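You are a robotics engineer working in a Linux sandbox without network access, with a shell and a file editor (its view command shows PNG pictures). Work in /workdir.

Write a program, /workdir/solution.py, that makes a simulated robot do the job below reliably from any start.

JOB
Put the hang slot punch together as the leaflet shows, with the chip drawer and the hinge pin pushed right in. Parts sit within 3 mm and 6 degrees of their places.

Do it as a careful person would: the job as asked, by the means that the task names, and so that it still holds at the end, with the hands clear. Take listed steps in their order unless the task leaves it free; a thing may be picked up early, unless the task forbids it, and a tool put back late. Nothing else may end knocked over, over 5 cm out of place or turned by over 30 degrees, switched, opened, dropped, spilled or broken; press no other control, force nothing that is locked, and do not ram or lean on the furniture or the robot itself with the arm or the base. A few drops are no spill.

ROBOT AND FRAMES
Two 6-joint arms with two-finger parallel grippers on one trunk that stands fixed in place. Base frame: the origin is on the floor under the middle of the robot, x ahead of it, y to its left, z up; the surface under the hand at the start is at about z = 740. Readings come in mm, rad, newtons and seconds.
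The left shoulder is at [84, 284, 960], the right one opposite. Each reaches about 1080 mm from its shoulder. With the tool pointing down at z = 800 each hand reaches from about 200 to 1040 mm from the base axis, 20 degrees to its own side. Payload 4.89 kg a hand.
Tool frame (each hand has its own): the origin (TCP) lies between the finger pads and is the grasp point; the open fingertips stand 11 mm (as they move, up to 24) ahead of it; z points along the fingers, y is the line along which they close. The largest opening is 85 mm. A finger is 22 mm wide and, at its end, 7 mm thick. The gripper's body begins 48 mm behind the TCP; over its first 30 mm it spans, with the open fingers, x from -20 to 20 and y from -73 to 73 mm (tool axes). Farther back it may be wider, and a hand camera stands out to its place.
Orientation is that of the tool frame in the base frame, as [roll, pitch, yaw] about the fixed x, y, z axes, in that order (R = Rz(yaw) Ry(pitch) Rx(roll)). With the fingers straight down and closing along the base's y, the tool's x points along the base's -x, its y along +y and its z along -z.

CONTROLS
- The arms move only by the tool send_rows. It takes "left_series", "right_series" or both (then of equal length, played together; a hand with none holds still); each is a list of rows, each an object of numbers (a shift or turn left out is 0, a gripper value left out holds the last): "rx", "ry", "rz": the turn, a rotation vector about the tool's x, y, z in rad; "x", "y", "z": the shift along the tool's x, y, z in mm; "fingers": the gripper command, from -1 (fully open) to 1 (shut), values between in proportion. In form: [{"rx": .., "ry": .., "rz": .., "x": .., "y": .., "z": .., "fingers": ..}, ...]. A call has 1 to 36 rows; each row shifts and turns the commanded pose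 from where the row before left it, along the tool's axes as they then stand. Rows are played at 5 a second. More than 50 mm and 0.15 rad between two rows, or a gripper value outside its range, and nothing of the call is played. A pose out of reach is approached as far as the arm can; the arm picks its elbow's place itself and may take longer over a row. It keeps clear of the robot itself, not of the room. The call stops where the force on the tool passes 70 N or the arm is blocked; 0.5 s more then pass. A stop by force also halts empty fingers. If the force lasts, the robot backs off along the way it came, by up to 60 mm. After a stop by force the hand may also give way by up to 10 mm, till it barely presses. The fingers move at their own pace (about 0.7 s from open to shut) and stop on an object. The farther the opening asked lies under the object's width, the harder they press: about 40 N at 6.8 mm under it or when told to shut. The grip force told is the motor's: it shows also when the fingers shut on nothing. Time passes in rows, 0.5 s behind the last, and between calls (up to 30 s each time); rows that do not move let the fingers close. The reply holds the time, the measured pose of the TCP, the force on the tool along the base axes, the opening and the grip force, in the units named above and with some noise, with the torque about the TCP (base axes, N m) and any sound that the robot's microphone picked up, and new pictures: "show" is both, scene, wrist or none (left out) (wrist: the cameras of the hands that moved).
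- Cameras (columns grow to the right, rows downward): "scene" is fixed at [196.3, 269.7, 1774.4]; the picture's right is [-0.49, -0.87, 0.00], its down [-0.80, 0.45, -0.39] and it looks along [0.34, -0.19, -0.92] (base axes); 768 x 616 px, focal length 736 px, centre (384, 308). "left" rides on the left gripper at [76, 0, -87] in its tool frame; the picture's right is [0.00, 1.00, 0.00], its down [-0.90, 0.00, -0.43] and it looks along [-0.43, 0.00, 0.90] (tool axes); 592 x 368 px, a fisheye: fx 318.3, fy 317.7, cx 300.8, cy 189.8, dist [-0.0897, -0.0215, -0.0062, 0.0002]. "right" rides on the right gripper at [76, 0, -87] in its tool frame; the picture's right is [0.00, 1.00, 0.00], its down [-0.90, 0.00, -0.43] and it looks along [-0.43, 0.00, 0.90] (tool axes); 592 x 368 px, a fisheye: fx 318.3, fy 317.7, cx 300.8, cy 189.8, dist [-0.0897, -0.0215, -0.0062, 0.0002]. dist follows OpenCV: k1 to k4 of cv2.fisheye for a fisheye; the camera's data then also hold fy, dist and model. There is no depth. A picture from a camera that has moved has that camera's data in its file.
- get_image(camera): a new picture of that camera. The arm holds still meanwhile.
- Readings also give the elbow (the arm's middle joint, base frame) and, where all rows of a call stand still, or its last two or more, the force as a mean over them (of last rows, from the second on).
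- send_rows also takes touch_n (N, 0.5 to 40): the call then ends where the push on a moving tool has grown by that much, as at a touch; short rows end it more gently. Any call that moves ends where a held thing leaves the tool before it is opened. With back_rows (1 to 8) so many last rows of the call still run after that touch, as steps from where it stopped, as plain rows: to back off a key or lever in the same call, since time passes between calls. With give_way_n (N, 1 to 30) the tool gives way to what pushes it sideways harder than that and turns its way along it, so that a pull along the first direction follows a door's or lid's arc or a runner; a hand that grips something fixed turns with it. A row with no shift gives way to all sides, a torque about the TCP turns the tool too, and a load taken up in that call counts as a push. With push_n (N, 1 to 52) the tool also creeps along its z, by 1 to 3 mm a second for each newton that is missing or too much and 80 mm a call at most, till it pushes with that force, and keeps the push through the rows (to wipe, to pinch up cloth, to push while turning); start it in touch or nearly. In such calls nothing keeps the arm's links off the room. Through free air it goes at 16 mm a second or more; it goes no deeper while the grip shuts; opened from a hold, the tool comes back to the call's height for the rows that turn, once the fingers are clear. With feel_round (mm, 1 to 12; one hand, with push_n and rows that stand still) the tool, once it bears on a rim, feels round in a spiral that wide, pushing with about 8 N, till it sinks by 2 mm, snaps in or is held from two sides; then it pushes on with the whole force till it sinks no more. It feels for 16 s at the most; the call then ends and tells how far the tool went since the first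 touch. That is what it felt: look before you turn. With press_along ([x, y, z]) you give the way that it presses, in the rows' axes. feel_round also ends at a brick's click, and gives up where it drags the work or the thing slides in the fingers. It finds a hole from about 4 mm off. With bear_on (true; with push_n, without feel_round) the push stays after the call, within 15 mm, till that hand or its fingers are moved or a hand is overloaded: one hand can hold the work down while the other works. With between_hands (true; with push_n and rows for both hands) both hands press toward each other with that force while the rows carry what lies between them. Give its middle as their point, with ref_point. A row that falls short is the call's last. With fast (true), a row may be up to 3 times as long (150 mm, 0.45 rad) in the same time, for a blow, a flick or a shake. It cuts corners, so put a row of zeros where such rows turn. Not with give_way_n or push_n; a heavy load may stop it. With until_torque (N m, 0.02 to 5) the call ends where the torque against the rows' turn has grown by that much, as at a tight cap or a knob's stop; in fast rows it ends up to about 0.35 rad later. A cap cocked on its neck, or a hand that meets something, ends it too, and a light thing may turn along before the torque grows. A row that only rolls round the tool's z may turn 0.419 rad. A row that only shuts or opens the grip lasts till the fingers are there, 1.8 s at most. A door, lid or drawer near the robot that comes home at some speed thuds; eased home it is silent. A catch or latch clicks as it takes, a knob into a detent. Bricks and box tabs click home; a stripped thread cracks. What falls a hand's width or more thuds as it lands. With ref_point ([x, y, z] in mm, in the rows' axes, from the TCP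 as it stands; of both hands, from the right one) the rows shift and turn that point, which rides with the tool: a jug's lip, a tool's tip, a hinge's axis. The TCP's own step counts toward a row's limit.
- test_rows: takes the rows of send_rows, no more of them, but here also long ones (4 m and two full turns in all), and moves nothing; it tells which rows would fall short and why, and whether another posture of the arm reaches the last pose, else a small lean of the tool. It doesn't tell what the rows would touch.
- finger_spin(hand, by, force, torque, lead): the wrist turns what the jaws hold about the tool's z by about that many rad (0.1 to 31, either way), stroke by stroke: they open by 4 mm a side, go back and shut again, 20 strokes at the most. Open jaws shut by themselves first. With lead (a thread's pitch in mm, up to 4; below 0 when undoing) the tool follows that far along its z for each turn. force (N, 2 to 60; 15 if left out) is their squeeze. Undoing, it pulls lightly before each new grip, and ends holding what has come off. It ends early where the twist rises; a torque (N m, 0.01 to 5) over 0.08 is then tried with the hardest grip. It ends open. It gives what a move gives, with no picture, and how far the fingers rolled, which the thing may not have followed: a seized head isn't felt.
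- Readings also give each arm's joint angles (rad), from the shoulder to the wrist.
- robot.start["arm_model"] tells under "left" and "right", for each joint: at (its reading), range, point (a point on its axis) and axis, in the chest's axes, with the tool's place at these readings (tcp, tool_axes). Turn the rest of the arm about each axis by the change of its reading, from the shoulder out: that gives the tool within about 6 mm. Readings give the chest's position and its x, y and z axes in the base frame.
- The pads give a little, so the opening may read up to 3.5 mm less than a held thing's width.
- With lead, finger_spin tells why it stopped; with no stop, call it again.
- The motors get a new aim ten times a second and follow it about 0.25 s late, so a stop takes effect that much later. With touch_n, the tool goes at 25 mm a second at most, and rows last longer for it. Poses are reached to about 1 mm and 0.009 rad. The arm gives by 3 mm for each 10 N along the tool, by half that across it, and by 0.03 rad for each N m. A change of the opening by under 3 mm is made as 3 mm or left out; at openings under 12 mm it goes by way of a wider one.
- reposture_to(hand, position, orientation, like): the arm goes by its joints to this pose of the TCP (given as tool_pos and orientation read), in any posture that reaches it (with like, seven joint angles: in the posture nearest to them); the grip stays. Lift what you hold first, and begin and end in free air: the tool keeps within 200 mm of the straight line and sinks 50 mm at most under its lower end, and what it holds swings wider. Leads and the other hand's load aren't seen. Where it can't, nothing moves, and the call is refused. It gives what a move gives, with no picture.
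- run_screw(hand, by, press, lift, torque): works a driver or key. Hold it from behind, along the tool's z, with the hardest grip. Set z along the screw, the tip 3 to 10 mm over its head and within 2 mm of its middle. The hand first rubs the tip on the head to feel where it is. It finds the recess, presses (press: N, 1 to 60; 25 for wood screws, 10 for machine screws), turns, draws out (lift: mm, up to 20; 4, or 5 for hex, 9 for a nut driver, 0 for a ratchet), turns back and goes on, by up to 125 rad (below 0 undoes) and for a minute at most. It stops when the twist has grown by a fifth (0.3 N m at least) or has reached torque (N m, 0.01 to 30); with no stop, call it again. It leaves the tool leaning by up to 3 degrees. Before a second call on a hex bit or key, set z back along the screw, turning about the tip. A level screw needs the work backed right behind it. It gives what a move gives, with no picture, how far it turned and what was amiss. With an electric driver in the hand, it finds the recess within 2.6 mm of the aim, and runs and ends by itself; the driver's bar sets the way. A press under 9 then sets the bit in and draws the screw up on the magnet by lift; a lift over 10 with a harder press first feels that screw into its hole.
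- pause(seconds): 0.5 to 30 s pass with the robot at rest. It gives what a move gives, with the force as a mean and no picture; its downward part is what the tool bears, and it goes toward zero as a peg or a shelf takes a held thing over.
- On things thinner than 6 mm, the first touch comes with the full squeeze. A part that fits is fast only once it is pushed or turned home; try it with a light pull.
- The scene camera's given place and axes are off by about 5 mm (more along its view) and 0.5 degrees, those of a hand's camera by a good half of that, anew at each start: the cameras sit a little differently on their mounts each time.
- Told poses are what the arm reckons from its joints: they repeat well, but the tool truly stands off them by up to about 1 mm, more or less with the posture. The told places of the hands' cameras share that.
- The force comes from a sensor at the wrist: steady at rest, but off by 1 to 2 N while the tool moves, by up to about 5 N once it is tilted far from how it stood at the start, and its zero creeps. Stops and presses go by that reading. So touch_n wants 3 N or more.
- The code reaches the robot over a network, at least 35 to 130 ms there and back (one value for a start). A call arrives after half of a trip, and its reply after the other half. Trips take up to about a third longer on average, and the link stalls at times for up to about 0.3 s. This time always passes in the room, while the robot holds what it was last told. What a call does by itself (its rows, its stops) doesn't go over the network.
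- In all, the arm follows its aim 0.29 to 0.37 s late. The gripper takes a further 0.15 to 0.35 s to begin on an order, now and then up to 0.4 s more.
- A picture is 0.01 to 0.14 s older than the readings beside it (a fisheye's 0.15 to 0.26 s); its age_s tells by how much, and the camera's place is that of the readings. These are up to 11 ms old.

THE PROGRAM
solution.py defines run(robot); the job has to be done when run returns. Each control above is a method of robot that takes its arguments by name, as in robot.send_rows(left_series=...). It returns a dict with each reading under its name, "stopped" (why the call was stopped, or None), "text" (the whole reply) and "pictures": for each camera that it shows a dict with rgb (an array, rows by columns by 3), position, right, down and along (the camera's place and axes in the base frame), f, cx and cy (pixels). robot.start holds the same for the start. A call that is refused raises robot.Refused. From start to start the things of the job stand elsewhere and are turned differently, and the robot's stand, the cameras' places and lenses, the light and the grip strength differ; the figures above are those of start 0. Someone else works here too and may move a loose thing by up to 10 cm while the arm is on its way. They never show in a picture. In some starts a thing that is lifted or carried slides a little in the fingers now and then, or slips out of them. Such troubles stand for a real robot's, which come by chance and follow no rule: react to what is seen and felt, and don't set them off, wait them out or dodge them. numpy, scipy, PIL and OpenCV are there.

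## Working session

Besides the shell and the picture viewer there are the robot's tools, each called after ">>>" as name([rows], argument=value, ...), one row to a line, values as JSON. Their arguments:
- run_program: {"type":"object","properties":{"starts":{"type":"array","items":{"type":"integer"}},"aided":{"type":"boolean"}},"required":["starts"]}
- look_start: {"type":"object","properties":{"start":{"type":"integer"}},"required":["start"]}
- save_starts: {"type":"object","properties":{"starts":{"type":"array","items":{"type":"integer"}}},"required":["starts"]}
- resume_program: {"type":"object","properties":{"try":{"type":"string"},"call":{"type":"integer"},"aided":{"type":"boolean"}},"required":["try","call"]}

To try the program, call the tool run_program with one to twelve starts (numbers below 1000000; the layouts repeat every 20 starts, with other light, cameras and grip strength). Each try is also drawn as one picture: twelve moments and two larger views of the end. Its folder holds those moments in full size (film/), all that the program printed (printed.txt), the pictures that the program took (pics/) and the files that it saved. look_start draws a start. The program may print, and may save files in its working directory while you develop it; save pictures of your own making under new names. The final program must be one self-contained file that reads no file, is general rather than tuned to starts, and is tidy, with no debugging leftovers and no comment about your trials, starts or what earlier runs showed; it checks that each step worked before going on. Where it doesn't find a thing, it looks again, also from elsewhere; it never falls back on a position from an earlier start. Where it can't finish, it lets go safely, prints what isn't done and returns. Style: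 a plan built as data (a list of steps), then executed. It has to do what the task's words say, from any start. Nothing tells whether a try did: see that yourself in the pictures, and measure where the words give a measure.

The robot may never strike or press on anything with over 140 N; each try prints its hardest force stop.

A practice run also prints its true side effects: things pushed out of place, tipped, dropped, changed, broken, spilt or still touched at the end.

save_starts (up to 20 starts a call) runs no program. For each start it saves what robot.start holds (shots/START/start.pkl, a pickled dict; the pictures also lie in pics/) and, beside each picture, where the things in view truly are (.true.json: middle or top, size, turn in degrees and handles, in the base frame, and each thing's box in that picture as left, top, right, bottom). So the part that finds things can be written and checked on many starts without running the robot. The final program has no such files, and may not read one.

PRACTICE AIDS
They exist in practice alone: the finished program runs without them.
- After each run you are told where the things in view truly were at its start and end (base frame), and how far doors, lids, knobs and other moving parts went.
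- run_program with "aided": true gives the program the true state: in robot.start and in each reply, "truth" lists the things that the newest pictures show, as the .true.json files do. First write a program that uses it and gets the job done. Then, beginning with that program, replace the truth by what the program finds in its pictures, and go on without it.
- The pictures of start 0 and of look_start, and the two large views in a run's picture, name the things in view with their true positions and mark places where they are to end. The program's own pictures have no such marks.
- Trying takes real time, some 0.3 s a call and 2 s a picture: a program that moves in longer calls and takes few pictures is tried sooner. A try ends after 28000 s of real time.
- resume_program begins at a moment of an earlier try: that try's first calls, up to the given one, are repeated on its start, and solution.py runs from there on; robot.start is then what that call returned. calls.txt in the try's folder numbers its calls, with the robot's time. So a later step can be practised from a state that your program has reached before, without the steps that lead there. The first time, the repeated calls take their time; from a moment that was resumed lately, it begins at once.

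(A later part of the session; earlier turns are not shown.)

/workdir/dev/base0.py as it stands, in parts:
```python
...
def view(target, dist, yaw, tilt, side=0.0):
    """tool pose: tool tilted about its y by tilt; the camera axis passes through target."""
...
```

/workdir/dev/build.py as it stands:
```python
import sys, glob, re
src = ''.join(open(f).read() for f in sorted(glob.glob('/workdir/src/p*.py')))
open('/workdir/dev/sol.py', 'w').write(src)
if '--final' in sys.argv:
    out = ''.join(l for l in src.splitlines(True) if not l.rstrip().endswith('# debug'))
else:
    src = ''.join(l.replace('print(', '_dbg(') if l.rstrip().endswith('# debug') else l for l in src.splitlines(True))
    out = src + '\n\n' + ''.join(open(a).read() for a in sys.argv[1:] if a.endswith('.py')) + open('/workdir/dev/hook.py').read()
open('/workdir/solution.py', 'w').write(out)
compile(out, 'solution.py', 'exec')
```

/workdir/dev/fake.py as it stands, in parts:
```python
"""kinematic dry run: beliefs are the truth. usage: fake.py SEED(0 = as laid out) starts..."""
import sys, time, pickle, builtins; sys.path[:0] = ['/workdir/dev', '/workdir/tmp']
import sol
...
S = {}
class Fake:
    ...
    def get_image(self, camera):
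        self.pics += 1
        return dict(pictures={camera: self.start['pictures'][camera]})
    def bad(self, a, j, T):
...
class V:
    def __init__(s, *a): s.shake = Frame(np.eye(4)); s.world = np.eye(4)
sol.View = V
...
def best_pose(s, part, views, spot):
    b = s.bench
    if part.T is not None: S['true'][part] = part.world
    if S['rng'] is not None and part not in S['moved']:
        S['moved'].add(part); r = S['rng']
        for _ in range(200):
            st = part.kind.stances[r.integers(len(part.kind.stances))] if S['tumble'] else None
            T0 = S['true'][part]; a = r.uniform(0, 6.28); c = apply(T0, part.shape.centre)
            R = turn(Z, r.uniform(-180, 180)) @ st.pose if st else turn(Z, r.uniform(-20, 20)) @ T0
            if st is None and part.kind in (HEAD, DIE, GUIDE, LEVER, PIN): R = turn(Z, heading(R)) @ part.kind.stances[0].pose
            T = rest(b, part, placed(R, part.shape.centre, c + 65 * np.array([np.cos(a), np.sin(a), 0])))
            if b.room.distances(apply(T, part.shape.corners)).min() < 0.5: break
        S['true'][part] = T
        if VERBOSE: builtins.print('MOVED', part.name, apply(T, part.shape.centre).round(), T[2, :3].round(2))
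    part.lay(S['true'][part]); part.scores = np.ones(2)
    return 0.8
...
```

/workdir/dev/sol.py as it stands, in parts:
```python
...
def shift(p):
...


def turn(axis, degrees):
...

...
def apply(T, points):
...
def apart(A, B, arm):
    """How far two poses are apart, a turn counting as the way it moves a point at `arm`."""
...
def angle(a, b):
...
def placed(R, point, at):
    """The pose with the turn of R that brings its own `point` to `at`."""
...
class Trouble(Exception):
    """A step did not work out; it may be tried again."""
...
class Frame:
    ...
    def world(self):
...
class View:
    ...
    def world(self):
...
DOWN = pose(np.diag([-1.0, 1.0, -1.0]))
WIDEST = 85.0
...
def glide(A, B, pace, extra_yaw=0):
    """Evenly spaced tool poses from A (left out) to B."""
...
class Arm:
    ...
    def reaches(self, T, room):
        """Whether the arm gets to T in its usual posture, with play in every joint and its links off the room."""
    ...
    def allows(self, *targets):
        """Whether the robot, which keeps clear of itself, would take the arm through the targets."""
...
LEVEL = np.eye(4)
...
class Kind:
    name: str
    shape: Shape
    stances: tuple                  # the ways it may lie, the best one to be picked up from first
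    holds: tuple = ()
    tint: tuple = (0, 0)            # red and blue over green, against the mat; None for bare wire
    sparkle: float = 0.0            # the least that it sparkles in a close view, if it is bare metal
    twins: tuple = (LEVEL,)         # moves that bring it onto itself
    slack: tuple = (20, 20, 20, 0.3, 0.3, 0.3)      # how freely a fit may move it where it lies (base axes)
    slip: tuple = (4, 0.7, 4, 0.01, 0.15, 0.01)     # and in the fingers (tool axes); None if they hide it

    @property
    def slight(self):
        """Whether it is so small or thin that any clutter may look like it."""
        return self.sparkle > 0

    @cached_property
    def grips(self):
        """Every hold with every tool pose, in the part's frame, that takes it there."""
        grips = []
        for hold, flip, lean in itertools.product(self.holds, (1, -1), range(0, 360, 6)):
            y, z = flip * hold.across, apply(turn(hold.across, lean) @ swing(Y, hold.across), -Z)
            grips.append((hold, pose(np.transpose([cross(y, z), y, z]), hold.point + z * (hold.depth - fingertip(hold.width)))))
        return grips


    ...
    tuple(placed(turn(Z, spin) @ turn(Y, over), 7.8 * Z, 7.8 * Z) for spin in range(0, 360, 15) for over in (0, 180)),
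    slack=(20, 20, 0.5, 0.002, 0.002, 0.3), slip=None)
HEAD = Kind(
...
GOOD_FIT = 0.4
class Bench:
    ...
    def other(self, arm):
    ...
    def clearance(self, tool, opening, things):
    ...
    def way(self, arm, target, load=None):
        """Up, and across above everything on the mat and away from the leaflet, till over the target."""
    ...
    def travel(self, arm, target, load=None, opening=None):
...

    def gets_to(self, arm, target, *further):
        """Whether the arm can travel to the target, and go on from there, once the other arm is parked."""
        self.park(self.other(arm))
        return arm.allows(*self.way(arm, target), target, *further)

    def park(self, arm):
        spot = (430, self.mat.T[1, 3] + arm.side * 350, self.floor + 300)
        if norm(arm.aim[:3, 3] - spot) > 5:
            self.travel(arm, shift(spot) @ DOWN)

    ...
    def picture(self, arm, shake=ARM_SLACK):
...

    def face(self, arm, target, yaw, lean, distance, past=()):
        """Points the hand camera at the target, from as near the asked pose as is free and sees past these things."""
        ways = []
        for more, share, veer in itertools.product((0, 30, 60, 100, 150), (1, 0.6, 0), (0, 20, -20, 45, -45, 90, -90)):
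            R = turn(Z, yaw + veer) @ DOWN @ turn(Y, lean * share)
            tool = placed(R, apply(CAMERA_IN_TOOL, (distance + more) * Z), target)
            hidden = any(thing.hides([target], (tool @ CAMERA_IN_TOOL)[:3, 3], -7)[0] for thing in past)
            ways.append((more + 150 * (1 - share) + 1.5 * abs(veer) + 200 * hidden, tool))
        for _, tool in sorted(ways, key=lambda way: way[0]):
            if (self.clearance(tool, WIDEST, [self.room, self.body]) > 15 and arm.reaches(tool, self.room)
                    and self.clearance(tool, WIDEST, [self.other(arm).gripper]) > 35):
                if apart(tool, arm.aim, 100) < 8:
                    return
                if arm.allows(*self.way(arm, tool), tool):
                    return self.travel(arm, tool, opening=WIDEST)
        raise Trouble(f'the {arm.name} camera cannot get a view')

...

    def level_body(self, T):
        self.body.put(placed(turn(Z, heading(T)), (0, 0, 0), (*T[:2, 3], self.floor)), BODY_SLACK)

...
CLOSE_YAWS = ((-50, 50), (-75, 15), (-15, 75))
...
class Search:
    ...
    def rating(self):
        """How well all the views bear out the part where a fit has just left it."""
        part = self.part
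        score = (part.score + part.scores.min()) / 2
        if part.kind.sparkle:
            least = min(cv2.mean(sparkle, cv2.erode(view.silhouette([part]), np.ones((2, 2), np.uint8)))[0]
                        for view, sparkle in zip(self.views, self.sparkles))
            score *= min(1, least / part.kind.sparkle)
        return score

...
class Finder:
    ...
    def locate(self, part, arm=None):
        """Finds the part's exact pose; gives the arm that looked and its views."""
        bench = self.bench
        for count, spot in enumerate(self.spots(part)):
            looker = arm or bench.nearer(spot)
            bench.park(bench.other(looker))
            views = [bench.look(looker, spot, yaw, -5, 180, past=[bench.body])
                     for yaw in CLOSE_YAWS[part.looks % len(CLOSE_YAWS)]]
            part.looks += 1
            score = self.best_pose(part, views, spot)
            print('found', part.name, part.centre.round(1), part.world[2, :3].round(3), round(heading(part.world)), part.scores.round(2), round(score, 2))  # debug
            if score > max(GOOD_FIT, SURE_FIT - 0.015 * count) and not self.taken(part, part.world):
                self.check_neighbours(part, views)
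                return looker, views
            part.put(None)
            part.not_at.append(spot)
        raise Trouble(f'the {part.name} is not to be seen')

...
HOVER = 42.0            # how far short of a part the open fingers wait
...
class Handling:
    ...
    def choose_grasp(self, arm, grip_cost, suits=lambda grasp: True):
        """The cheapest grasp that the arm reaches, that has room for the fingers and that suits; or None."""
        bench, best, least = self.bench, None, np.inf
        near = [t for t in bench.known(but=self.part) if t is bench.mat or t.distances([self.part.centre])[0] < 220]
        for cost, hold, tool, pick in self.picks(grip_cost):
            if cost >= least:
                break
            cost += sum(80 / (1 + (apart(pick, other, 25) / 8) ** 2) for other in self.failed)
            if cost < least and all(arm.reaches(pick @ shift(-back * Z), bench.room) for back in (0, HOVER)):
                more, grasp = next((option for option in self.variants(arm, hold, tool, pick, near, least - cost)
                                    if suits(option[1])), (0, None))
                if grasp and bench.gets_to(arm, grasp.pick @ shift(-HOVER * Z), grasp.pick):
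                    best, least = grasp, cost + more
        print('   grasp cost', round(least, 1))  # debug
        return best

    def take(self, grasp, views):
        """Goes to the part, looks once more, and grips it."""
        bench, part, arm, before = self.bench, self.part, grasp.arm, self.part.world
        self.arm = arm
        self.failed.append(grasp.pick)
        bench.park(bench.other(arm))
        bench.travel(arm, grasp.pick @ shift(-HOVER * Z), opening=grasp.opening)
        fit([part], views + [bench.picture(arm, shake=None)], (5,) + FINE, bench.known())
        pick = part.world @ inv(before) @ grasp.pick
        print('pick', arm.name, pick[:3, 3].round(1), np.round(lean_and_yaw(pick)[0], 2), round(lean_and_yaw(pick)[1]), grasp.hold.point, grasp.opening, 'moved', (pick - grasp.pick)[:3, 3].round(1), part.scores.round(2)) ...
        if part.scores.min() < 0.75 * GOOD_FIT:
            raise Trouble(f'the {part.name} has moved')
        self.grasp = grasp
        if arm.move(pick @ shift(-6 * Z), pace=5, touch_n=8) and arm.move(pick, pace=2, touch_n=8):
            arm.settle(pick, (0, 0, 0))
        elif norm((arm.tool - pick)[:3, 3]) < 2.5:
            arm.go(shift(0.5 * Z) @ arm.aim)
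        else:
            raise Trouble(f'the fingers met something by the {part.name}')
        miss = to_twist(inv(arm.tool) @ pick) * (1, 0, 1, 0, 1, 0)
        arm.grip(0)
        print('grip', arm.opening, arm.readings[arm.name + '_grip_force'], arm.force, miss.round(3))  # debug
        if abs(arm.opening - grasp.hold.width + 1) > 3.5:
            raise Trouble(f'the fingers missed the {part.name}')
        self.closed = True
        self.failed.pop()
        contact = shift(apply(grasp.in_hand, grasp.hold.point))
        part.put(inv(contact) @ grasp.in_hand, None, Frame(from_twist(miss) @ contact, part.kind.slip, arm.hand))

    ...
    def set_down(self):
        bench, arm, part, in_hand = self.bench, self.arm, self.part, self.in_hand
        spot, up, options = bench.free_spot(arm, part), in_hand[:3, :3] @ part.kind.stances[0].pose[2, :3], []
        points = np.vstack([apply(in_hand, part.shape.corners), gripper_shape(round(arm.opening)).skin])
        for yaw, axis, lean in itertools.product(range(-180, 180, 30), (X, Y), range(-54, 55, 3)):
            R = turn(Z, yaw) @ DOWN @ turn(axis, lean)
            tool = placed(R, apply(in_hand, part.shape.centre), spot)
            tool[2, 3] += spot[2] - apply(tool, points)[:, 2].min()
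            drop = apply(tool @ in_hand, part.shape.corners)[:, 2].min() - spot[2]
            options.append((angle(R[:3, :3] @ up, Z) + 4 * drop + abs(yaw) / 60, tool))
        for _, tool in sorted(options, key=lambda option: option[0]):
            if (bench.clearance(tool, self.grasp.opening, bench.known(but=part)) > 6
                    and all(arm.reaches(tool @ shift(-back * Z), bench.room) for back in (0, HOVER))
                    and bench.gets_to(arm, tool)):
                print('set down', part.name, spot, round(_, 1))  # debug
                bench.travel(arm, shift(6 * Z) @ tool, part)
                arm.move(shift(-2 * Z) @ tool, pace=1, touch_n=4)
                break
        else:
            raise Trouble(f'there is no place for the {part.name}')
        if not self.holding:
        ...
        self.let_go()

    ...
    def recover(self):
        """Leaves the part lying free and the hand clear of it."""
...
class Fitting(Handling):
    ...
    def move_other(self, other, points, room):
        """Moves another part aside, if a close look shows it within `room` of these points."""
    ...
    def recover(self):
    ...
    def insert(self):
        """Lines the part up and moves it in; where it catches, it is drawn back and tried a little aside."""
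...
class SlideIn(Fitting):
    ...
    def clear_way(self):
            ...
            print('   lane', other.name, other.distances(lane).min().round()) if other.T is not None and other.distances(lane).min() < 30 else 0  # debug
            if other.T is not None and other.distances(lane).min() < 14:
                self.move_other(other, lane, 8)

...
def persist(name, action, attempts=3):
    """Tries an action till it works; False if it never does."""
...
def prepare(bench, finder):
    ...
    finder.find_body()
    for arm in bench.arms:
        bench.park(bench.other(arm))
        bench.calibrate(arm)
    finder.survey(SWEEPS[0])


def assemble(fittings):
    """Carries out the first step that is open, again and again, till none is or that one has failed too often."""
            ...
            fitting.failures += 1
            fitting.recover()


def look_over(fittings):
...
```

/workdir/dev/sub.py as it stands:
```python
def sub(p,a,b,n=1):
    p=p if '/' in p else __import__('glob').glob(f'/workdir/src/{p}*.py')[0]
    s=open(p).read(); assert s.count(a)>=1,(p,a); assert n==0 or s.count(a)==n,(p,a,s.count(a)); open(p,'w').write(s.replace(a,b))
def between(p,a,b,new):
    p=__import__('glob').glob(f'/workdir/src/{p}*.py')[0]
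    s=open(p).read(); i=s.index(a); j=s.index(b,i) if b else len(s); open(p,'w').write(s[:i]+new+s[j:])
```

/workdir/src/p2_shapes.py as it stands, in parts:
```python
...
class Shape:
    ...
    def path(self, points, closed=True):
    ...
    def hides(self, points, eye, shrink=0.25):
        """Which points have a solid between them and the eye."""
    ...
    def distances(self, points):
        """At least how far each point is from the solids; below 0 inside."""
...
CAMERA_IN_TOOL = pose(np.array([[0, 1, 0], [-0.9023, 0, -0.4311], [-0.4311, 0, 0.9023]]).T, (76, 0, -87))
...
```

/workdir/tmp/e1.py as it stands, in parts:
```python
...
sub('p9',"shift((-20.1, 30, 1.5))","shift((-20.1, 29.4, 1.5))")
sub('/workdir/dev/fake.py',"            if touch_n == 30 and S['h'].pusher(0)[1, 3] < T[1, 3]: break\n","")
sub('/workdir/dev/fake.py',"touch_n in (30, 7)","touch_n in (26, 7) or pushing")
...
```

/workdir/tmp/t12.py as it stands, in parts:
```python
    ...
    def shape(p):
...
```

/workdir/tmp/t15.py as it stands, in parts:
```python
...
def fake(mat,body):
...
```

View /workdir/tmp/m.png

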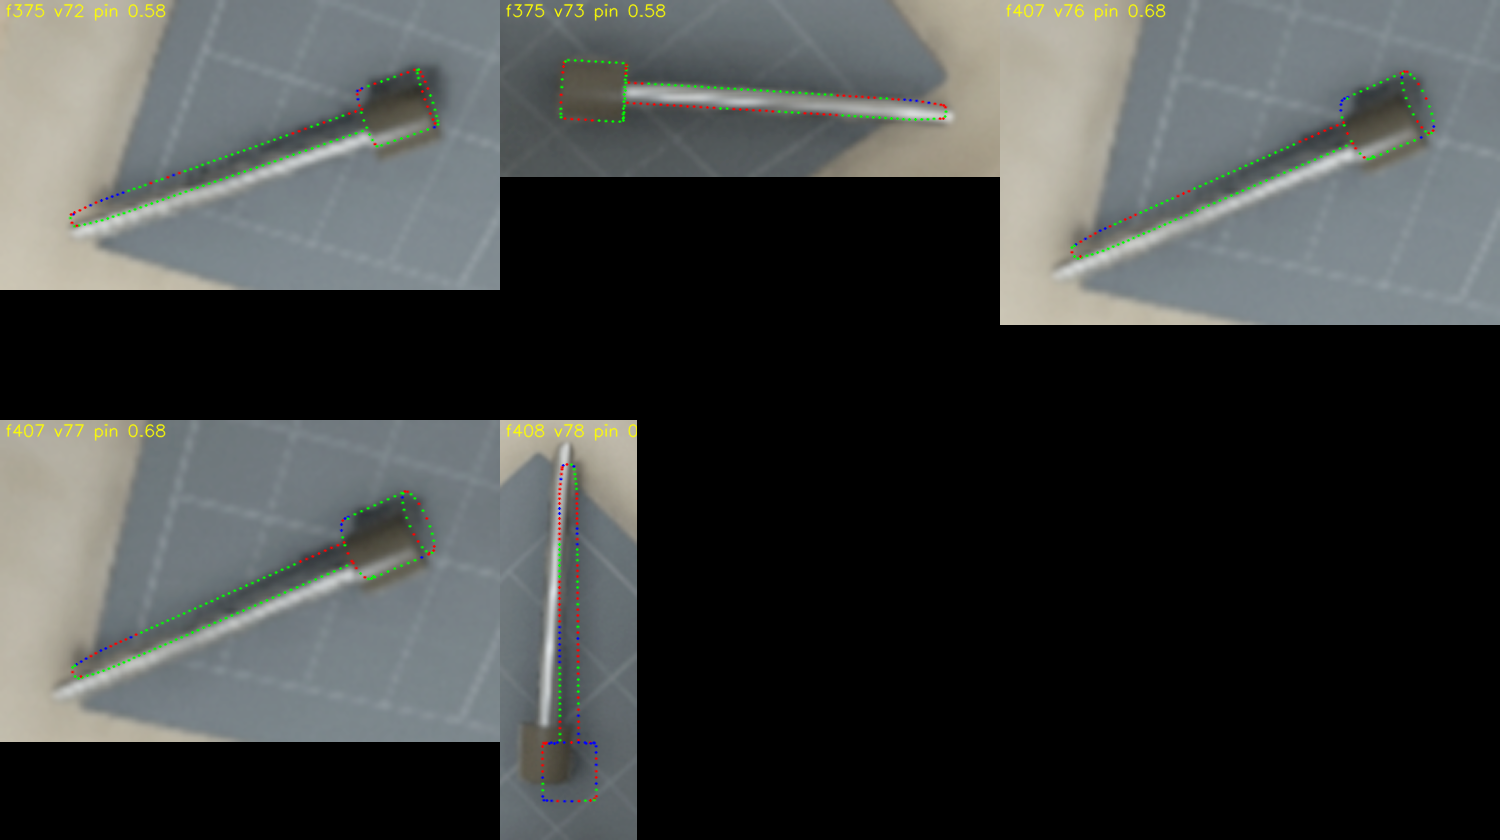

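```bash
cd /workdir && export OMP_NUM_THREADS=1 OPENBLAS_NUM_THREADS=1 && cat > tmp/e5.py <<'EOF'
import sys; sys.path.insert(0,'/workdir/dev')
from sub import *
sub('p5','''    slip: tuple = (4, 0.7, 4, 0.01, 0.15, 0.01)     # and in the fingers (tool axes); None if they hide it
''','''    slip: tuple = (4, 0.7, 4, 0.01, 0.15, 0.01)     # and in the fingers (tool axes); None if they hide it
    clarity: float = 1.0            # how much of its outline shows against the mat, compared with a plain part's
''')
sub('p5','slack=(20, 20, 0.5, 0.002, 0.002, 0.3), slip=None)','slack=(20, 20, 0.5, 0.002, 0.002, 0.3), slip=None, clarity=0.72)')
sub('p7','score = (part.score + part.scores.min()) / 2\n','score = (part.score + part.scores.min()) / 2 / part.kind.clarity\n')
sub('p8','if part.scores.min() < 0.75 * GOOD_FIT:','if part.scores.min() < 0.75 * GOOD_FIT * part.kind.clarity:')
between('p6','    def face(','    def level_body','''    def face(self, arm, target, yaw, lean, distance, past=(), unlike=()):
        """Points the hand camera at the target, from as near the asked pose as is free.

        If it can, it sees `past` these things, and from another side than the views in `unlike`."""
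        ways = []
        for more, share, veer in itertools.product((0, 30, 60, 100, 150), (1, 0.6, 0), (0, 20, -20, 45, -45, 90, -90)):
            R = turn(Z, yaw + veer) @ DOWN @ turn(Y, lean * share)
            tool = placed(R, apply(CAMERA_IN_TOOL, (distance + more) * Z), target)
            eye = (tool @ CAMERA_IN_TOOL)[:3, 3]
            hidden = any(thing.hides([target], eye, -7)[0] for thing in past)
            alike = any(angle(eye - target, view.world[:3, 3] - target) < 18 for view in unlike)
            ways.append((more + 150 * (1 - share) + 1.5 * abs(veer) + 200 * hidden + 150 * alike, tool))
        for _, tool in sorted(ways, key=lambda way: way[0]):
            if (self.clearance(tool, WIDEST, [self.room, self.body]) > 15 and arm.reaches(tool, self.room)
                    and self.clearance(tool, WIDEST, [self.other(arm).gripper]) > 35):
                if apart(tool, arm.aim, 100) < 8:
                    return
                if arm.allows(*self.way(arm, tool), tool):
                    return self.travel(arm, tool, opening=WIDEST)
        raise Trouble(f'the {arm.name} camera cannot get a view')

    def look(self, arm, *where, **how):
        self.face(arm, *where, **how)
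        return self.picture(arm)

''')
sub('p7','''            views = [bench.look(looker, spot, yaw, -5, 180, past=[bench.body])
                     for yaw in CLOSE_YAWS[part.looks % len(CLOSE_YAWS)]]
''','''            views = []
            for yaw in CLOSE_YAWS[part.looks % len(CLOSE_YAWS)]:
                views.append(bench.look(looker, spot, yaw, -5, 180, past=[bench.body], unlike=views))
''')
sub('/workdir/dev/fake.py',"s.world = np.eye(4)","s.world = S['last'] @ CAMERA_IN_TOOL")
sub('/workdir/dev/fake.py',"        self.pics += 1\n","        self.pics += 1; S['last'] = self.arms[camera].tool if camera != 'scene' else LEVEL\n")
EOF
python3 tmp/e5.py; python3 dev/build.py; (python3 dev/fake.py 0 0 1 2 3 4 5 6 7 8 9 > tmp/f0.txt 2>&1 &  python3 dev/fake.py 0 10 11 12 13 14 15 16 17 18 19 > tmp/f1.txt 2>&1; wait); cat tmp/f0.txt tmp/f1.txt | grep -v "^  calls" | tr '\n' '|' | sed 's/START/\nSTART/g' | cut -c1-330
```

```text
START 0|    set down slot punch lever [ 562. -216.  746.] 1.0|
START 1|       grasp cost inf|    no grasp chip drawer right grip_cost [-163. -243.    8.] [0. 0. 1.] -119|    set down chip drawer [ 392. -206.  746.] 3.0|
START 2|
START 3|    set down slot punch lever [ 582. -266.  746.] 1.5|       grasp cost 60.1|
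START 4|
START 5|    set down slot punch lever [ 662. -206.  746.] 1.0|
START 6|
START 7|
START 8|
START 9|
START 10|
START 11|       grasp cost 99.0|      ('spring', 'left', 'guide block') (-3.6, 119)|
START 12|
START 13|
START 14|    set down return spring [392. 234. 746.] 0.0|       grasp cost inf|    no grasp chip drawer right grip_cost [-155. -124.    8.] [0. 0. 1.] -128|    set down chip drawer [ 392. -336.  746.] 0.0|
START 15|
START 16|    set down slot punch lever [ 612. -326.  746.] 1.0|
START 17|
START 18|
START 19|
```

```bash
cd /workdir && export OMP_NUM_THREADS=1 OPENBLAS_NUM_THREADS=1 && python3 - <<'EOF'
import sys; sys.path.insert(0,'/workdir/dev')
from sub import *
sub('p8','''            if other.T is not None and other.distances(lane).min() < 14:
                self.move_other(other, lane, 8)''','''            if other.T is not None and other.distances(lane).min() < 11:
                self.move_other(other, lane, 5)''')
EOF
python3 dev/build.py; (timeout 560 python3 dev/fake.py 1 > tmp/f0.txt 2>&1 &  timeout 560 python3 dev/fake.py 2 -t > tmp/f1.txt 2>&1; wait); for f in tmp/f0.txt tmp/f1.txt; do cat $f | grep -v -E "^  calls|grasp cost|set down|no grasp .* grip_cost" | tr '\n' '|' | sed 's/  */ /g; s/START/\nSTART/g' | grep -v -E '^START [0-9]+\|$' | cut -c1-420; echo; echo =====; done
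```

```text
START 0| ('drawer', 'right', 'slot punch lever') (7.2, 25)|
START 8| no grasp punch head left tilt_cost [214. 98. 97.] [-0.54 0. 0.84] -54| no grasp punch head right tilt_cost [214. 98. 97.] [-0.54 0. 0.84] -54| punch head: the fingers cannot get at the punch head| no grasp punch head left tilt_cost [214. 98. 97.] [-0.54 0. 0.84] -54| no grasp punch head right tilt_cost [214. 98. 97.] [-0.54 0. 0.84] -54| punch head: the fingers cannot get at the punch head| no grasp punch he
START 11| ('spring', 'left', 'guide block') (-4.3, 130)|
START 13| no grasp die plate left tilt_cost [ 60. 260. -0.] [-0. 0. 1.] 90| no grasp die plate right tilt_cost [ 60. 260. -0.] [-0. 0. 1.] 90| no grasp die plate left tilt_cost [ 60. 260. -0.] [-0. 0. 1.] 90| no grasp die plate right tilt_cost [ 60. 260. -0.] [-0. 0. 1.] 90| no grasp die plate left tilt_cost [ 60. 260. -0.] [-0. 0. 1.] 90| no grasp die plate right tilt_cost [ 60. 260. -0.] [-0. 0. 1.] 90| die plate: 
START 14| ('drawer', 'right', 'room') (-1.4, 34) | ('lever', 'right', 'slot punch lever') (2.6, 155)|
START 16| ('spring', 'left', 'room') (7.8, 124)|
START 17| ('drawer', 'right', 'room') (-1.4, 27) | ('head', 'left', 'punch head') (0.9, 126)|

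=====

START 0| ('drawer', 'right', 'room') (-5.5, 35) | ('plate', 'left', 'slot punch body') (-1.8, 82)|
START 1| ('block', 'left', 'room') (-2.0, 93) | ('spring', 'left', 'room') (4.5, 130) | ('spring', 'left', 'guide block') (-4.5, 141) | ('head', 'left', 'room') (-1.7, 149) | ('lever', 'left', 'room') (-12.4, 173)|
START 2| ('plate', 'left', 'slot punch body') (-1.8, 81) | ('block', 'left', 'slot punch body') (-1.9, 97)|
START 3| no grasp die plate left tilt_cost [ 60. 300. -0.] [-0. 0. 1.] 90| no grasp die plate right tilt_cost [ 60. 300. -0.] [-0. 0. 1.] 90| die plate: the fingers cannot get at the die plate| no grasp die plate left tilt_cost [ 60. 300. -0.] [-0. 0. 1.] 90| no grasp die plate right tilt_cost [ 60. 300. -0.] [-0. 0. 1.] 90| die plate: the fingers cannot get at the die plate| no grasp die plate left tilt_cost [ 60. 3
START 4| ('spring', 'left', 'room') (-2.0, 115)|
START 5| ('block', 'left', 'room') (-8.0, 97) | ('spring', 'left', 'guide block') (-4.3, 148)|
START 6| no grasp die plate left tilt_cost [ 60. 300. -0.] [ 0. -0. 1.] 90| no grasp die plate right tilt_cost [ 60. 300. -0.] [ 0. -0. 1.] 90| die plate: the fingers cannot get at the die plate| no grasp die plate left tilt_cost [ 60. 300. -0.] [ 0. -0. 1.] 90| no grasp die plate right tilt_cost [ 60. 300. -0.] [ 0. -0. 1.] 90| die plate: the fingers cannot get at the die plate| no grasp die plate left tilt_cost [ 6
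START 7| no grasp return spring left tilt_cost [83. 51. 6.] [-1. 0. 0.] 37| no grasp return spring right tilt_cost [83. 51. 6.] [-1. 0. 0.] 37| return spring: the fingers cannot get at the return spring| no grasp return spring left tilt_cost [83. 51. 6.] [-1. 0. 0.] 37| no grasp return spring right tilt_cost [83. 51. 6.] [-1. 0. 0.] 37| return spring: the fingers cannot get at the return spring| no grasp return sprin
START 8| no grasp die plate left tilt_cost [ 60. 300. -0.] [0. 0. 1.] 90| no grasp die plate right tilt_cost [ 60. 300. -0.] [0. 0. 1.] 90| die plate: the fingers cannot get at the die plate| no grasp die plate left tilt_cost [ 60. 300. -0.] [0. 0. 1.] 90| no grasp die plate right tilt_cost [ 60. 300. -0.] [0. 0. 1.] 90| die plate: the fingers cannot get at the die plate| no grasp die plate left tilt_cost [ 60. 300. 

=====
```

```bash
cd /workdir && export OMP_NUM_THREADS=1 OPENBLAS_NUM_THREADS=1 && python3 - <<'EOF'
import sys; sys.path.insert(0,'/workdir/dev')
from sub import *
sub('/workdir/dev/fake.py',"    if part.T is not None: S['true'][part] = part.world\n","    if part.T is not None: S['true'][part] = shift(max(0, b.floor - apply(part.world, part.shape.corners)[:, 2].min() if abs(part.centre - S['mat'])[0] < 130 and abs(part.centre - S['mat'])[1] < 350 else 0) * Z) @ part.world\n")
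sub('/workdir/dev/fake.py',"            if b.room.distances(apply(T, part.shape.corners)).min() < 0.5: break","            if apply(T, part.shape.corners)[:, 2].min() < b.floor + 0.5 and b.room.distances(apply(T, part.shape.corners)).min() > -0.5: break")
EOF
cat > tmp/fs.sh <<'EOF'
cat $1 | grep -v -E "^  calls|grasp cost|set down|no grasp .* grip_cost" | awk '/^START/{delete s} !s[$0]++' | tr '\n' '|' | sed 's/  */ /g; s/START/\nSTART/g' | grep -v -E '^START [0-9]+\|$' | cut -c1-420; echo
EOF
(timeout 570 python3 dev/fake.py 3 > tmp/f0.txt 2>&1 &  timeout 570 python3 dev/fake.py 2 -t > tmp/f1.txt 2>&1; wait); for f in tmp/f0.txt tmp/f1.txt; do bash tmp/fs.sh $f; grep -c START $f; done
```

```text
START 0| ('pin', 'right', 'room') (-3.3, 173)|
START 1| ('head', 'left', 'room') (-5.4, 139)|
START 2| ('plate', 'left', 'room') (-1.3, 64)|
START 3| ('head', 'left', 'room') (-3.1, 128)|
START 7| no grasp return spring left tilt_cost [-61. 307. 8.] [0. 0. 1.] 13| no grasp return spring right tilt_cost [-61. 307. 8.] [0. 0. 1.] 13| return spring: the fingers cannot get at the return spring| Not done: return spring, punch head, slot punch lever, hinge pin|
START 11| ('plate', 'left', 'room') (-1.3, 76) | ('spring', 'left', 'guide block') (-4.3, 142)|
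START 17| ('pin', 'right', 'room') (-1.5, 158)|

20

START 0| ('drawer', 'right', 'room') (-5.5, 45) | ('plate', 'left', 'slot punch body') (-1.8, 92)|
START 1| ('block', 'left', 'room') (-2.0, 93) | ('spring', 'left', 'room') (4.5, 130) | ('spring', 'left', 'guide block') (-4.5, 141) | ('head', 'left', 'room') (-1.7, 149) | ('lever', 'left', 'room') (-12.4, 173)|
START 2| ('plate', 'left', 'slot punch body') (-1.8, 81) | ('block', 'left', 'slot punch body') (-1.9, 97) | ('head', 'left', 'room') (-9.1, 136)|
START 3| ('plate', 'left', 'room') (-1.9, 77) | ('block', 'left', 'slot punch body') (-1.9, 109) | ('spring', 'left', 'room') (-21.1, 124) | ('spring', 'left', 'guide block') (-4.3, 155) | ('head', 'left', 'room') (-1.3, 168)|
START 4| ('spring', 'left', 'room') (-2.0, 115)|
START 5| ('block', 'left', 'room') (-8.0, 97) | ('spring', 'left', 'guide block') (-4.3, 148)|
START 6| ('drawer', 'right', 'room') (-5.5, 33) | ('plate', 'left', 'room') (-2.0, 76) | ('spring', 'left', 'room') (-24.6, 139) | ('lever', 'right', 'slot punch lever') (3.6, 177)|
START 7| no grasp return spring left tilt_cost [83. 51. 6.] [-1. 0. 0.] 37| no grasp return spring right tilt_cost [83. 51. 6.] [-1. 0. 0.] 37| return spring: the fingers cannot get at the return spring| Not done: return spring, return spring, punch head, slot punch lever, hinge pin| ('plate', 'left', 'slot punch body') (-2.9, 68) | ('block', 'left', 'slot punch body') (-1.9, 85)|
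START 8| ('plate', 'left', 'room') (-1.9, 65) | ('spring', 'left', 'guide block') (-4.5, 130)|
START 9| ('spring', 'right', 'other hand') (-15.8, 102) | ('spring', 'right', 'guide block') (-4.5, 115) | ('spring', 'left', 'guide block') (-4.3, 132) | ('pin', 'right', 'room') (-1.3, 193)|
START 10| chip drawer: the right camera cannot get a view| Not done: chip drawer, die plate, guide block, return spring, return spring, punch head, slot punch lever, hinge pin| ('drawer', 'right', 'SELF') ([393.0, -106.0, 863.0], 35)|
START 11| ('drawer', 'right', 'room') (-5.5, 35) | ('plate', 'left', 'room') (-2.0, 78) | ('spring', 'left', 'guide block') (-4.3, 127) | ('spring', 'left', 'room') (-11.1, 133)|
START 12| ('plate', 'left', 'slot punch body') (-1.8, 68) | ('spring', 'left', 'guide block') (-4.6, 116)|
START 13| ('drawer', 'right', 'room') (-7.1, 25) | ('plate', 'left', 'room') (-2.0, 76) | ('block', 'left', 'room') (-2.0, 104) | ('spring', 'left', 'guide block') (-4.5, 137)|
START 14| punch head: the left camera cannot get a view| Not done: punch head, slot punch lever, hinge pin| ('plate', 'right', 'links-links') (94.4, 62) | ('plate', 'right', 'other hand') (11.4, 67) | ('plate', 'right', 'slot punch body') (-2.2, 73) | ('spring', 'left', 'room') (3.4, 112) | ('spring', 'left', 'guide block') (-4.1, 123) | ('spring', 'left', 'SELF') ([375.0, 1.0, 823.0], 124) | ('head', 'left', 'SELF')
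START 15| ('plate', 'left', 'room') (-1.9, 64) | ('block', 'left', 'room') (-10.3, 93) | ('spring', 'left', 'guide block') (-4.3, 142)|
START 16| ('spring', 'left', 'guide block') (-3.9, 124)|
START 17| ('plate', 'left', 'room') (-2.0, 65) | ('block', 'left', 'room') (-10.8, 86) | ('spring', 'left', 'guide block') (-4.3, 142)|
START 18| ('drawer', 'right', 'room') (-5.5, 33) | ('plate', 'left', 'room') (-2.0, 76) | ('spring', 'left', 'slot punch body') (3.9, 132) | ('spring', 'left', 'guide block') (-4.1, 143) | ('head', 'left', 'room') (10.2, 161)|
START 19| ('plate', 'left', 'slot punch body') (-2.9, 69) | ('block', 'left', 'room') (-2.0, 81) | ('spring', 'left', 'room') (10.9, 119) | ('spring', 'left', 'guide block') (-4.6, 130) | ('spring', 'left', 'punch head') (-1.6, 130) | ('head', 'left', 'other hand') (8.1, 143) | ('head', 'right', 'slot punch body') (-1.3, 147) | ('lever', 'left', 'links-links') (100.3, 149) | ('lever', 'left', 'other hand') (-4.6, 149

20
```

```bash
cd /workdir && export OMP_NUM_THREADS=1 OPENBLAS_NUM_THREADS=1 && for a in "3 124" "6 139" "11 133" "1 173" "15 93" "9 102"; do set -- $a; echo "-- $1 $2"; python3 dev/fake.py 2 $1 -t -v -c 2>&1 | grep -E "call|MOVED|pick|set down|==" | grep -B7 -A2 -E "call $2 " | cut -c1-150; done
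```

```text
-- 3 124
      call 118 left 2 [478. 318. 773.] [-0.21 -0.03  0.  ] -81 26 None
      call 119 left 1 [478. 318. 773.] [-0.21 -0.03  0.  ] -81 11 None
set down return spring [592. 274. 746.] 25.0
      call 120 left 22 [599. 262. 808.] [0.82 0.47 0.  ] -60 11 None
      call 121 left 6 [599. 262. 783.] [0.82 0.47 0.  ] -60 11 10
      call 122 left 9 [599. 262. 775.] [0.82 0.47 0.  ] -60 11 4
      call 123 left 1 [599. 262. 775.] [0.82 0.47 0.  ] -60 22 None
      call 124 left 5 [616. 233. 799.] [0.82 0.47 0.  ] -60 22 None
      call 125 left 16 [590. 282. 829.] [-0.08 -0.02  0.  ] -75 85 None
      call 126 left 19 [584. 272. 829.] [ 0.02 -0.08  0.  ] 15 85 None
-- 6 139
      call 133 left 2 [637.  82. 773.] [ 0.04 -0.1   0.  ] 22 32 None
      call 134 left 1 [637.  82. 773.] [ 0.04 -0.1   0.  ] 22 11 None
set down return spring [542. 374. 746.] 32.3
      call 135 left 32 [550. 360. 800.] [0.82 0.47 0.  ] -60 11 None
      call 136 left 6 [550. 360. 775.] [0.82 0.47 0.  ] -60 11 10
      call 137 left 9 [550. 360. 767.] [0.82 0.47 0.  ] -60 11 4
      call 138 left 1 [550. 360. 767.] [0.82 0.47 0.  ] -60 22 None
      call 139 left 5 [567. 330. 792.] [0.82 0.47 0.  ] -60 22 None
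      call 140 left 16 [540. 382. 829.] [-0.08 -0.02  0.  ] -75 85 None
      call 141 left 19 [534. 372. 829.] [ 0.02 -0.08  0.  ] 15 85 None
-- 11 133
      call 128 left 5 [534. -33. 833.] [-0.   -0.63  0.  ] 0 22 None
      call 129 right 7 [ 587. -150.  921.] [0.49 0.04 0.  ] 95 85 None
== return spring
      call 130 right 22 [ 430. -366. 1046.] [ 0. -0.  0.] 0 85 None
      call 131 left 17 [527. 403. 820.] [-0.07 -0.06  0.  ] -50 85 None
      call 132 left 20 [527. 391. 820.] [ 0.07 -0.06  0.  ] 50 85 None
MOVED return spring [538. 332. 752.] [-1.  0.  0.]
      call 133 left 21 [574. 322. 804.] [0.2  0.71 0.  ] -16 32 None
pick left [547.2 329.8 772.7] [0.2  0.71 0.  ] -16 (0, 0, 9) 31.6 moved [-0.  0.  0.] [0.8 0.8 0.8]
      call 134 left 9 [551. 329. 777.] [0.2  0.71 0.  ] -16 32 8
-- 1 173
      call 167 left 2 [380.  69. 770.] [-0.23 -0.47  0.  ] -26 76 None
      call 168 left 1 [380.  69. 770.] [-0.23 -0.47  0.  ] -26 55 None
set down slot punch lever [542. 274. 746.] 89.0
      call 169 left 27 [548. 264. 833.] [0.82 0.47 0.  ] -60 55 None
      call 170 left 6 [548. 264. 808.] [0.82 0.47 0.  ] -60 55 10
      call 171 left 9 [548. 264. 800.] [0.82 0.47 0.  ] -60 55 4
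      call 172 left 1 [548. 264. 800.] [0.82 0.47 0.  ] -60 66 None
      call 173 left 5 [565. 235. 825.] [0.82 0.47 0.  ] -60 66 None
      call 174 left 15 [540. 282. 847.] [-0.08 -0.02  0.  ] -75 85 None
      call 175 left 19 [534. 272. 847.] [ 0.02 -0.08  0.  ] 15 85 None
-- 15 93
      call 87 left 9 [431. 214. 784.] [ 0.4  -0.73  0.  ] 29 77 8
      call 88 left 5 [435. 216. 780.] [ 0.4  -0.73  0.  ] 29 77 8
      call 89 left 2 [435. 216. 780.] [ 0.4  -0.73  0.  ] 29 77 None
      call 90 left 1 [435. 216. 780.] [ 0.4  -0.73  0.  ] 29 56 None
set down guide block [572. 354. 746.] 15.0
      call 91 left 25 [579. 354. 800.] [0.   0.47 0.  ] 0 56 None
      call 92 left 6 [579. 354. 775.] [0.   0.47 0.  ] 0 56 10
      call 93 left 9 [579. 354. 767.] [0.   0.47 0.  ] 0 56 4
      call 94 left 1 [579. 354. 767.] [0.   0.47 0.  ] 0 67 None
      call 95 left 5 [598. 354. 804.] [0.   0.47 0.  ] 0 67 None
-- 9 102
      call 97 left 5 [486.  34. 828.] [0.   0.31 0.  ] 0 67 None
== return spring
      call 98 right 19 [ 430. -316. 1046.] [ 0. -0.  0.] 0 85 None
      call 99 left 15 [376. 374. 829.] [-0.07 -0.06  0.  ] -50 85 None
      call 100 left 20 [376. 362. 829.] [ 0.07 -0.06  0.  ] 50 85 None
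MOVED return spring [442. 345. 752.] [-1.  0.  0.]
      call 101 left 13 [ 430.  384. 1046.] [ 0. -0.  0.] 0 85 None
      call 102 right 36 [ 402.  333. 1046.] [ 0.24 -0.8   0.  ] -163 32 None
      call 103 right 7 [402. 333. 799.] [ 0.24 -0.8   0.  ] -163 32 None
pick right [431.5 342.3 771.3] [ 0.24 -0.8   0.  ] -163 (0, 0, 9) 31.6 moved [-0.  0.  0.] [0.8 0.8 0.8]
```

```bash
cd /workdir && export OMP_NUM_THREADS=1 OPENBLAS_NUM_THREADS=1 && cat > tmp/e6.py <<'EOF'
import sys; sys.path.insert(0,'/workdir/dev')
from sub import *
between('p6','    def gets_to(','    def park(','''    def gets_to(self, arm, opening, target, further):
        """Whether the hand can travel to the target and go on from there, once the other arm is parked."""
        self.park(self.other(arm))
        stops, things = (*self.way(arm, target), target, further), [self.room, self.other(arm).gripper]
        poses = (T for A, B in zip(stops, stops[1:]) for T in glide(A, B, 60))
        return all(self.clearance(T, opening, things) > -2 for T in poses) and arm.allows(*stops)

''')
sub('p8','bench.gets_to(arm, grasp.pick @ shift(-HOVER * Z), grasp.pick)','bench.gets_to(arm, grasp.opening, grasp.pick @ shift(-HOVER * Z), grasp.pick)')
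sub('p8','bench.gets_to(arm, tool)):','bench.gets_to(arm, arm.opening + 11, tool, tool @ shift(-HOVER * Z))):')
sub('p9','''            fitting.recover()
''','''            fitting.recover()
            clear_hands(fitting.bench)
''')
sub('p9','''    for arm in bench.arms:
        persist(f'clearing the {arm.name} hand', lambda: bench.park(arm))
    not_done''','''    clear_hands(bench)
    not_done''')
sub('p9','''def assemble(''','''def clear_hands(bench):
    for arm in bench.arms:
        persist(f'clearing the {arm.name} hand', lambda: bench.park(arm))


def assemble(''')
EOF
python3 tmp/e6.py; python3 dev/build.py; (timeout 570 python3 dev/fake.py 0 > tmp/f0.txt 2>&1 &  timeout 570 python3 dev/fake.py 2 -t > tmp/f1.txt 2>&1; wait); for f in tmp/f0.txt tmp/f1.txt; do bash tmp/fs.sh $f | sed -E "s/ \('spring', '\w+', 'guide block'\) \([-0-9., ]+\)//g; s/ \('\w+', '\w+', '[a-z ]+'\) \(-[12]\.[0-9], [0-9]+\)//g" | grep -v -E '^START [0-9]+[| ]*$'; grep -c START $f; done; grep -c "set down" tmp/f0.txt
```

```text
20

START 0| ('drawer', 'right', 'room') (-3.0, 45) ||
START 1| | ('spring', 'left', 'room') (4.5, 130) | ||
START 2| | | ('head', 'left', 'room') (2.4, 136)|
START 5| ('block', 'left', 'mat') (11.3, 109) | ||
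START 6| ('drawer', 'right', 'room') (-3.0, 33) | | | ('lever', 'right', 'slot punch lever') (3.6, 177)|
START 7| no grasp return spring left tilt_cost [83. 51. 6.] [-1. 0. 0.] 37| no grasp return spring right tilt_cost [83. 51. 6.] [-1. 0. 0.] 37| return spring: the fingers cannot get at the return spring| Not done: return spring, return spring, punch head, slot punch lever, hinge pin| ||
START 9| ('spring', 'right', 'other hand') (0.3, 102) | ('spring', 'right', 'mat') (8.1, 103) | | ||
START 11| ('drawer', 'right', 'room') (-3.0, 35) | | ||
START 14| punch head: the left camera cannot get a view| ('plate', 'right', 'links-links') (94.4, 62) | ('plate', 'right', 'other hand') (11.4, 67) | | ('spring', 'left', 'room') (3.4, 112) | | ('spring', 'left', 'SELF') ([375.0, 1.0, 823.0], 124) | ('head', 'left', 'SELF') ([381.0, 38.0, 877.0], 127) | ('head', 'left', 'ro
START 18| ('drawer', 'right', 'room') (-3.0, 33) | | ('spring', 'left', 'slot punch body') (3.9, 132) | | ('head', 'left', 'room') (10.2, 161)|
START 19| | | ('spring', 'left', 'room') (10.9, 119) | | | ('head', 'left', 'other hand') (8.1, 143) | | ('lever', 'left', 'links-links') (100.3, 149) | ('lever', 'left', 'other hand') (-4.6, 149

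20
4
```

```bash
cd /workdir && export OMP_NUM_THREADS=1 OPENBLAS_NUM_THREADS=1 && python3 - <<'EOF'
import sys; sys.path.insert(0,'/workdir/dev')
from sub import *
between('p6','        stops, things = (*self.way','    def park(','''        stops, other = (*self.way(arm, target), target, further), self.other(arm).gripper
        return all(self.clearance(T, opening, [self.room]) > -2 and self.clearance(T, opening, [other]) > 35
                   for A, B in zip(stops, stops[1:]) for T in glide(A, B, 60)) and arm.allows(*stops)

''')
EOF
python3 dev/build.py; python3 dev/fake.py 2 19 -t -v -c 2>&1 | grep -E "call|MOVED|pick|set down|==" | grep -B22 -A2 -E "call 149 " | cut -c1-150;  python3 dev/fake.py 2 14 -t -v -c 2>&1 | grep -E "call|MOVED|pick|set down|==" | grep -B9 -A3 -E "call 62 " | cut -c1-150
```

```text
      call 131 left 9 [455. 101. 817.] [ 0.   -0.84  0.  ] 0 11 4.5
      call 132 left 11 [455. 101. 796.] [ 0.   -0.84  0.  ] 0 11 7
      call 133 left 1 [455. 101. 796.] [ 0.   -0.84  0.  ] 0 22 None
      call 134 left 5 [424. 101. 824.] [ 0.   -0.84  0.  ] 0 22 None
      call 135 right 14 [511.  41. 886.] [0.42 0.24 0.  ] 120 85 None
== punch head
      call 136 left 14 [ 430.  434. 1046.] [ 0. -0.  0.] 0 22 None
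      call 137 right 33 [322.  68. 829.] [-0.07 -0.06  0.  ] -50 85 None
      call 138 right 20 [322.  56. 829.] [ 0.07 -0.06  0.  ] 50 85 None
MOVED punch head [377. 104. 769.] [0.   0.91 0.42]
      call 139 right 14 [ 430. -266. 1046.] [ 0. -0.  0.] 0 85 None
      call 140 right 18 [357. 101. 823.] [ 0.07 -0.54  0.  ] 7 68 None
pick right [378.4 103.6 786.5] [ 0.07 -0.54  0.  ] 7 (-4, 0, 4) 68.5 moved [ 0.  0. -0.] [0.8 0.8 0.8]
      call 141 right 9 [375. 103. 792.] [ 0.07 -0.54  0.  ] 7 68 8
      call 142 right 4 [378. 104. 787.] [ 0.07 -0.54  0.  ] 7 68 8
      call 143 right 2 [378. 104. 787.] [ 0.07 -0.54  0.  ] 7 68 None
      call 144 right 1 [378. 104. 787.] [ 0.07 -0.54  0.  ] 7 48 None
set down punch head [ 462. -216.  746.] 54.1
      call 145 right 21 [ 458. -214.  816.] [-0.45 -0.77  0.  ] -30 48 None
      call 146 right 6 [ 458. -214.  791.] [-0.45 -0.77  0.  ] -30 48 10
      call 147 right 9 [ 458. -214.  783.] [-0.45 -0.77  0.  ] -30 48 4
      call 148 right 1 [ 458. -214.  783.] [-0.45 -0.77  0.  ] -30 58 None
      call 149 right 5 [ 430. -197.  809.] [-0.45 -0.77  0.  ] -30 58 None
      call 150 right 19 [ 460. -208.  844.] [-0.08 -0.02  0.  ] -75 85 None
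      call 151 right 19 [ 454. -218.  844.] [ 0.02 -0.08  0.  ] 15 85 None
      call 56 left 19 [268.  -1. 905.] [-0.21 -0.44  0.  ] -25 85 None
== die plate
      call 57 right 13 [ 430. -366. 1046.] [ 0. -0.  0.] 0 85 None
      call 58 left 12 [289. 160. 831.] [-0.07 -0.06  0.  ] -50 85 None
      call 59 left 20 [289. 148. 831.] [ 0.07 -0.06  0.  ] 50 85 None
MOVED die plate [232. 173. 758.] [ 0.   -0.37  0.93]
      call 60 left 13 [ 430.  334. 1046.] [ 0. -0.  0.] 0 85 None
      call 61 left 14 [239. 170. 816.] [0.05 0.13 0.  ] -20 74 None
pick left [233.8 171.8 774.9] [0.05 0.13 0.  ] -20 (-13, 0, 2) 74 moved [-0.  0. -0.] [0.8 0.8 0.8]
      call 62 left 9 [235. 172. 781.] [0.05 0.13 0.  ] -20 74 8
      call 63 left 5 [234. 172. 775.] [0.05 0.13 0.  ] -20 74 8
      call 64 left 2 [234. 172. 775.] [0.05 0.13 0.  ] -20 74 None
      call 65 left 1 [234. 172. 775.] [0.05 0.13 0.  ] -20 53 None
```

```bash
cd /workdir; python3 dev/names.py | tail -4
```

```text
undefined set()
attrs never set {'get_image', 'test_rows', 'sliding_window_view', 'uniform', 'stride_tricks', 'default_rng', 'equations', 'normal', 'send_rows', 'Refused'}
unused set() attrs unread set()
long lines [926, 1712, 1894, 1928]
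```

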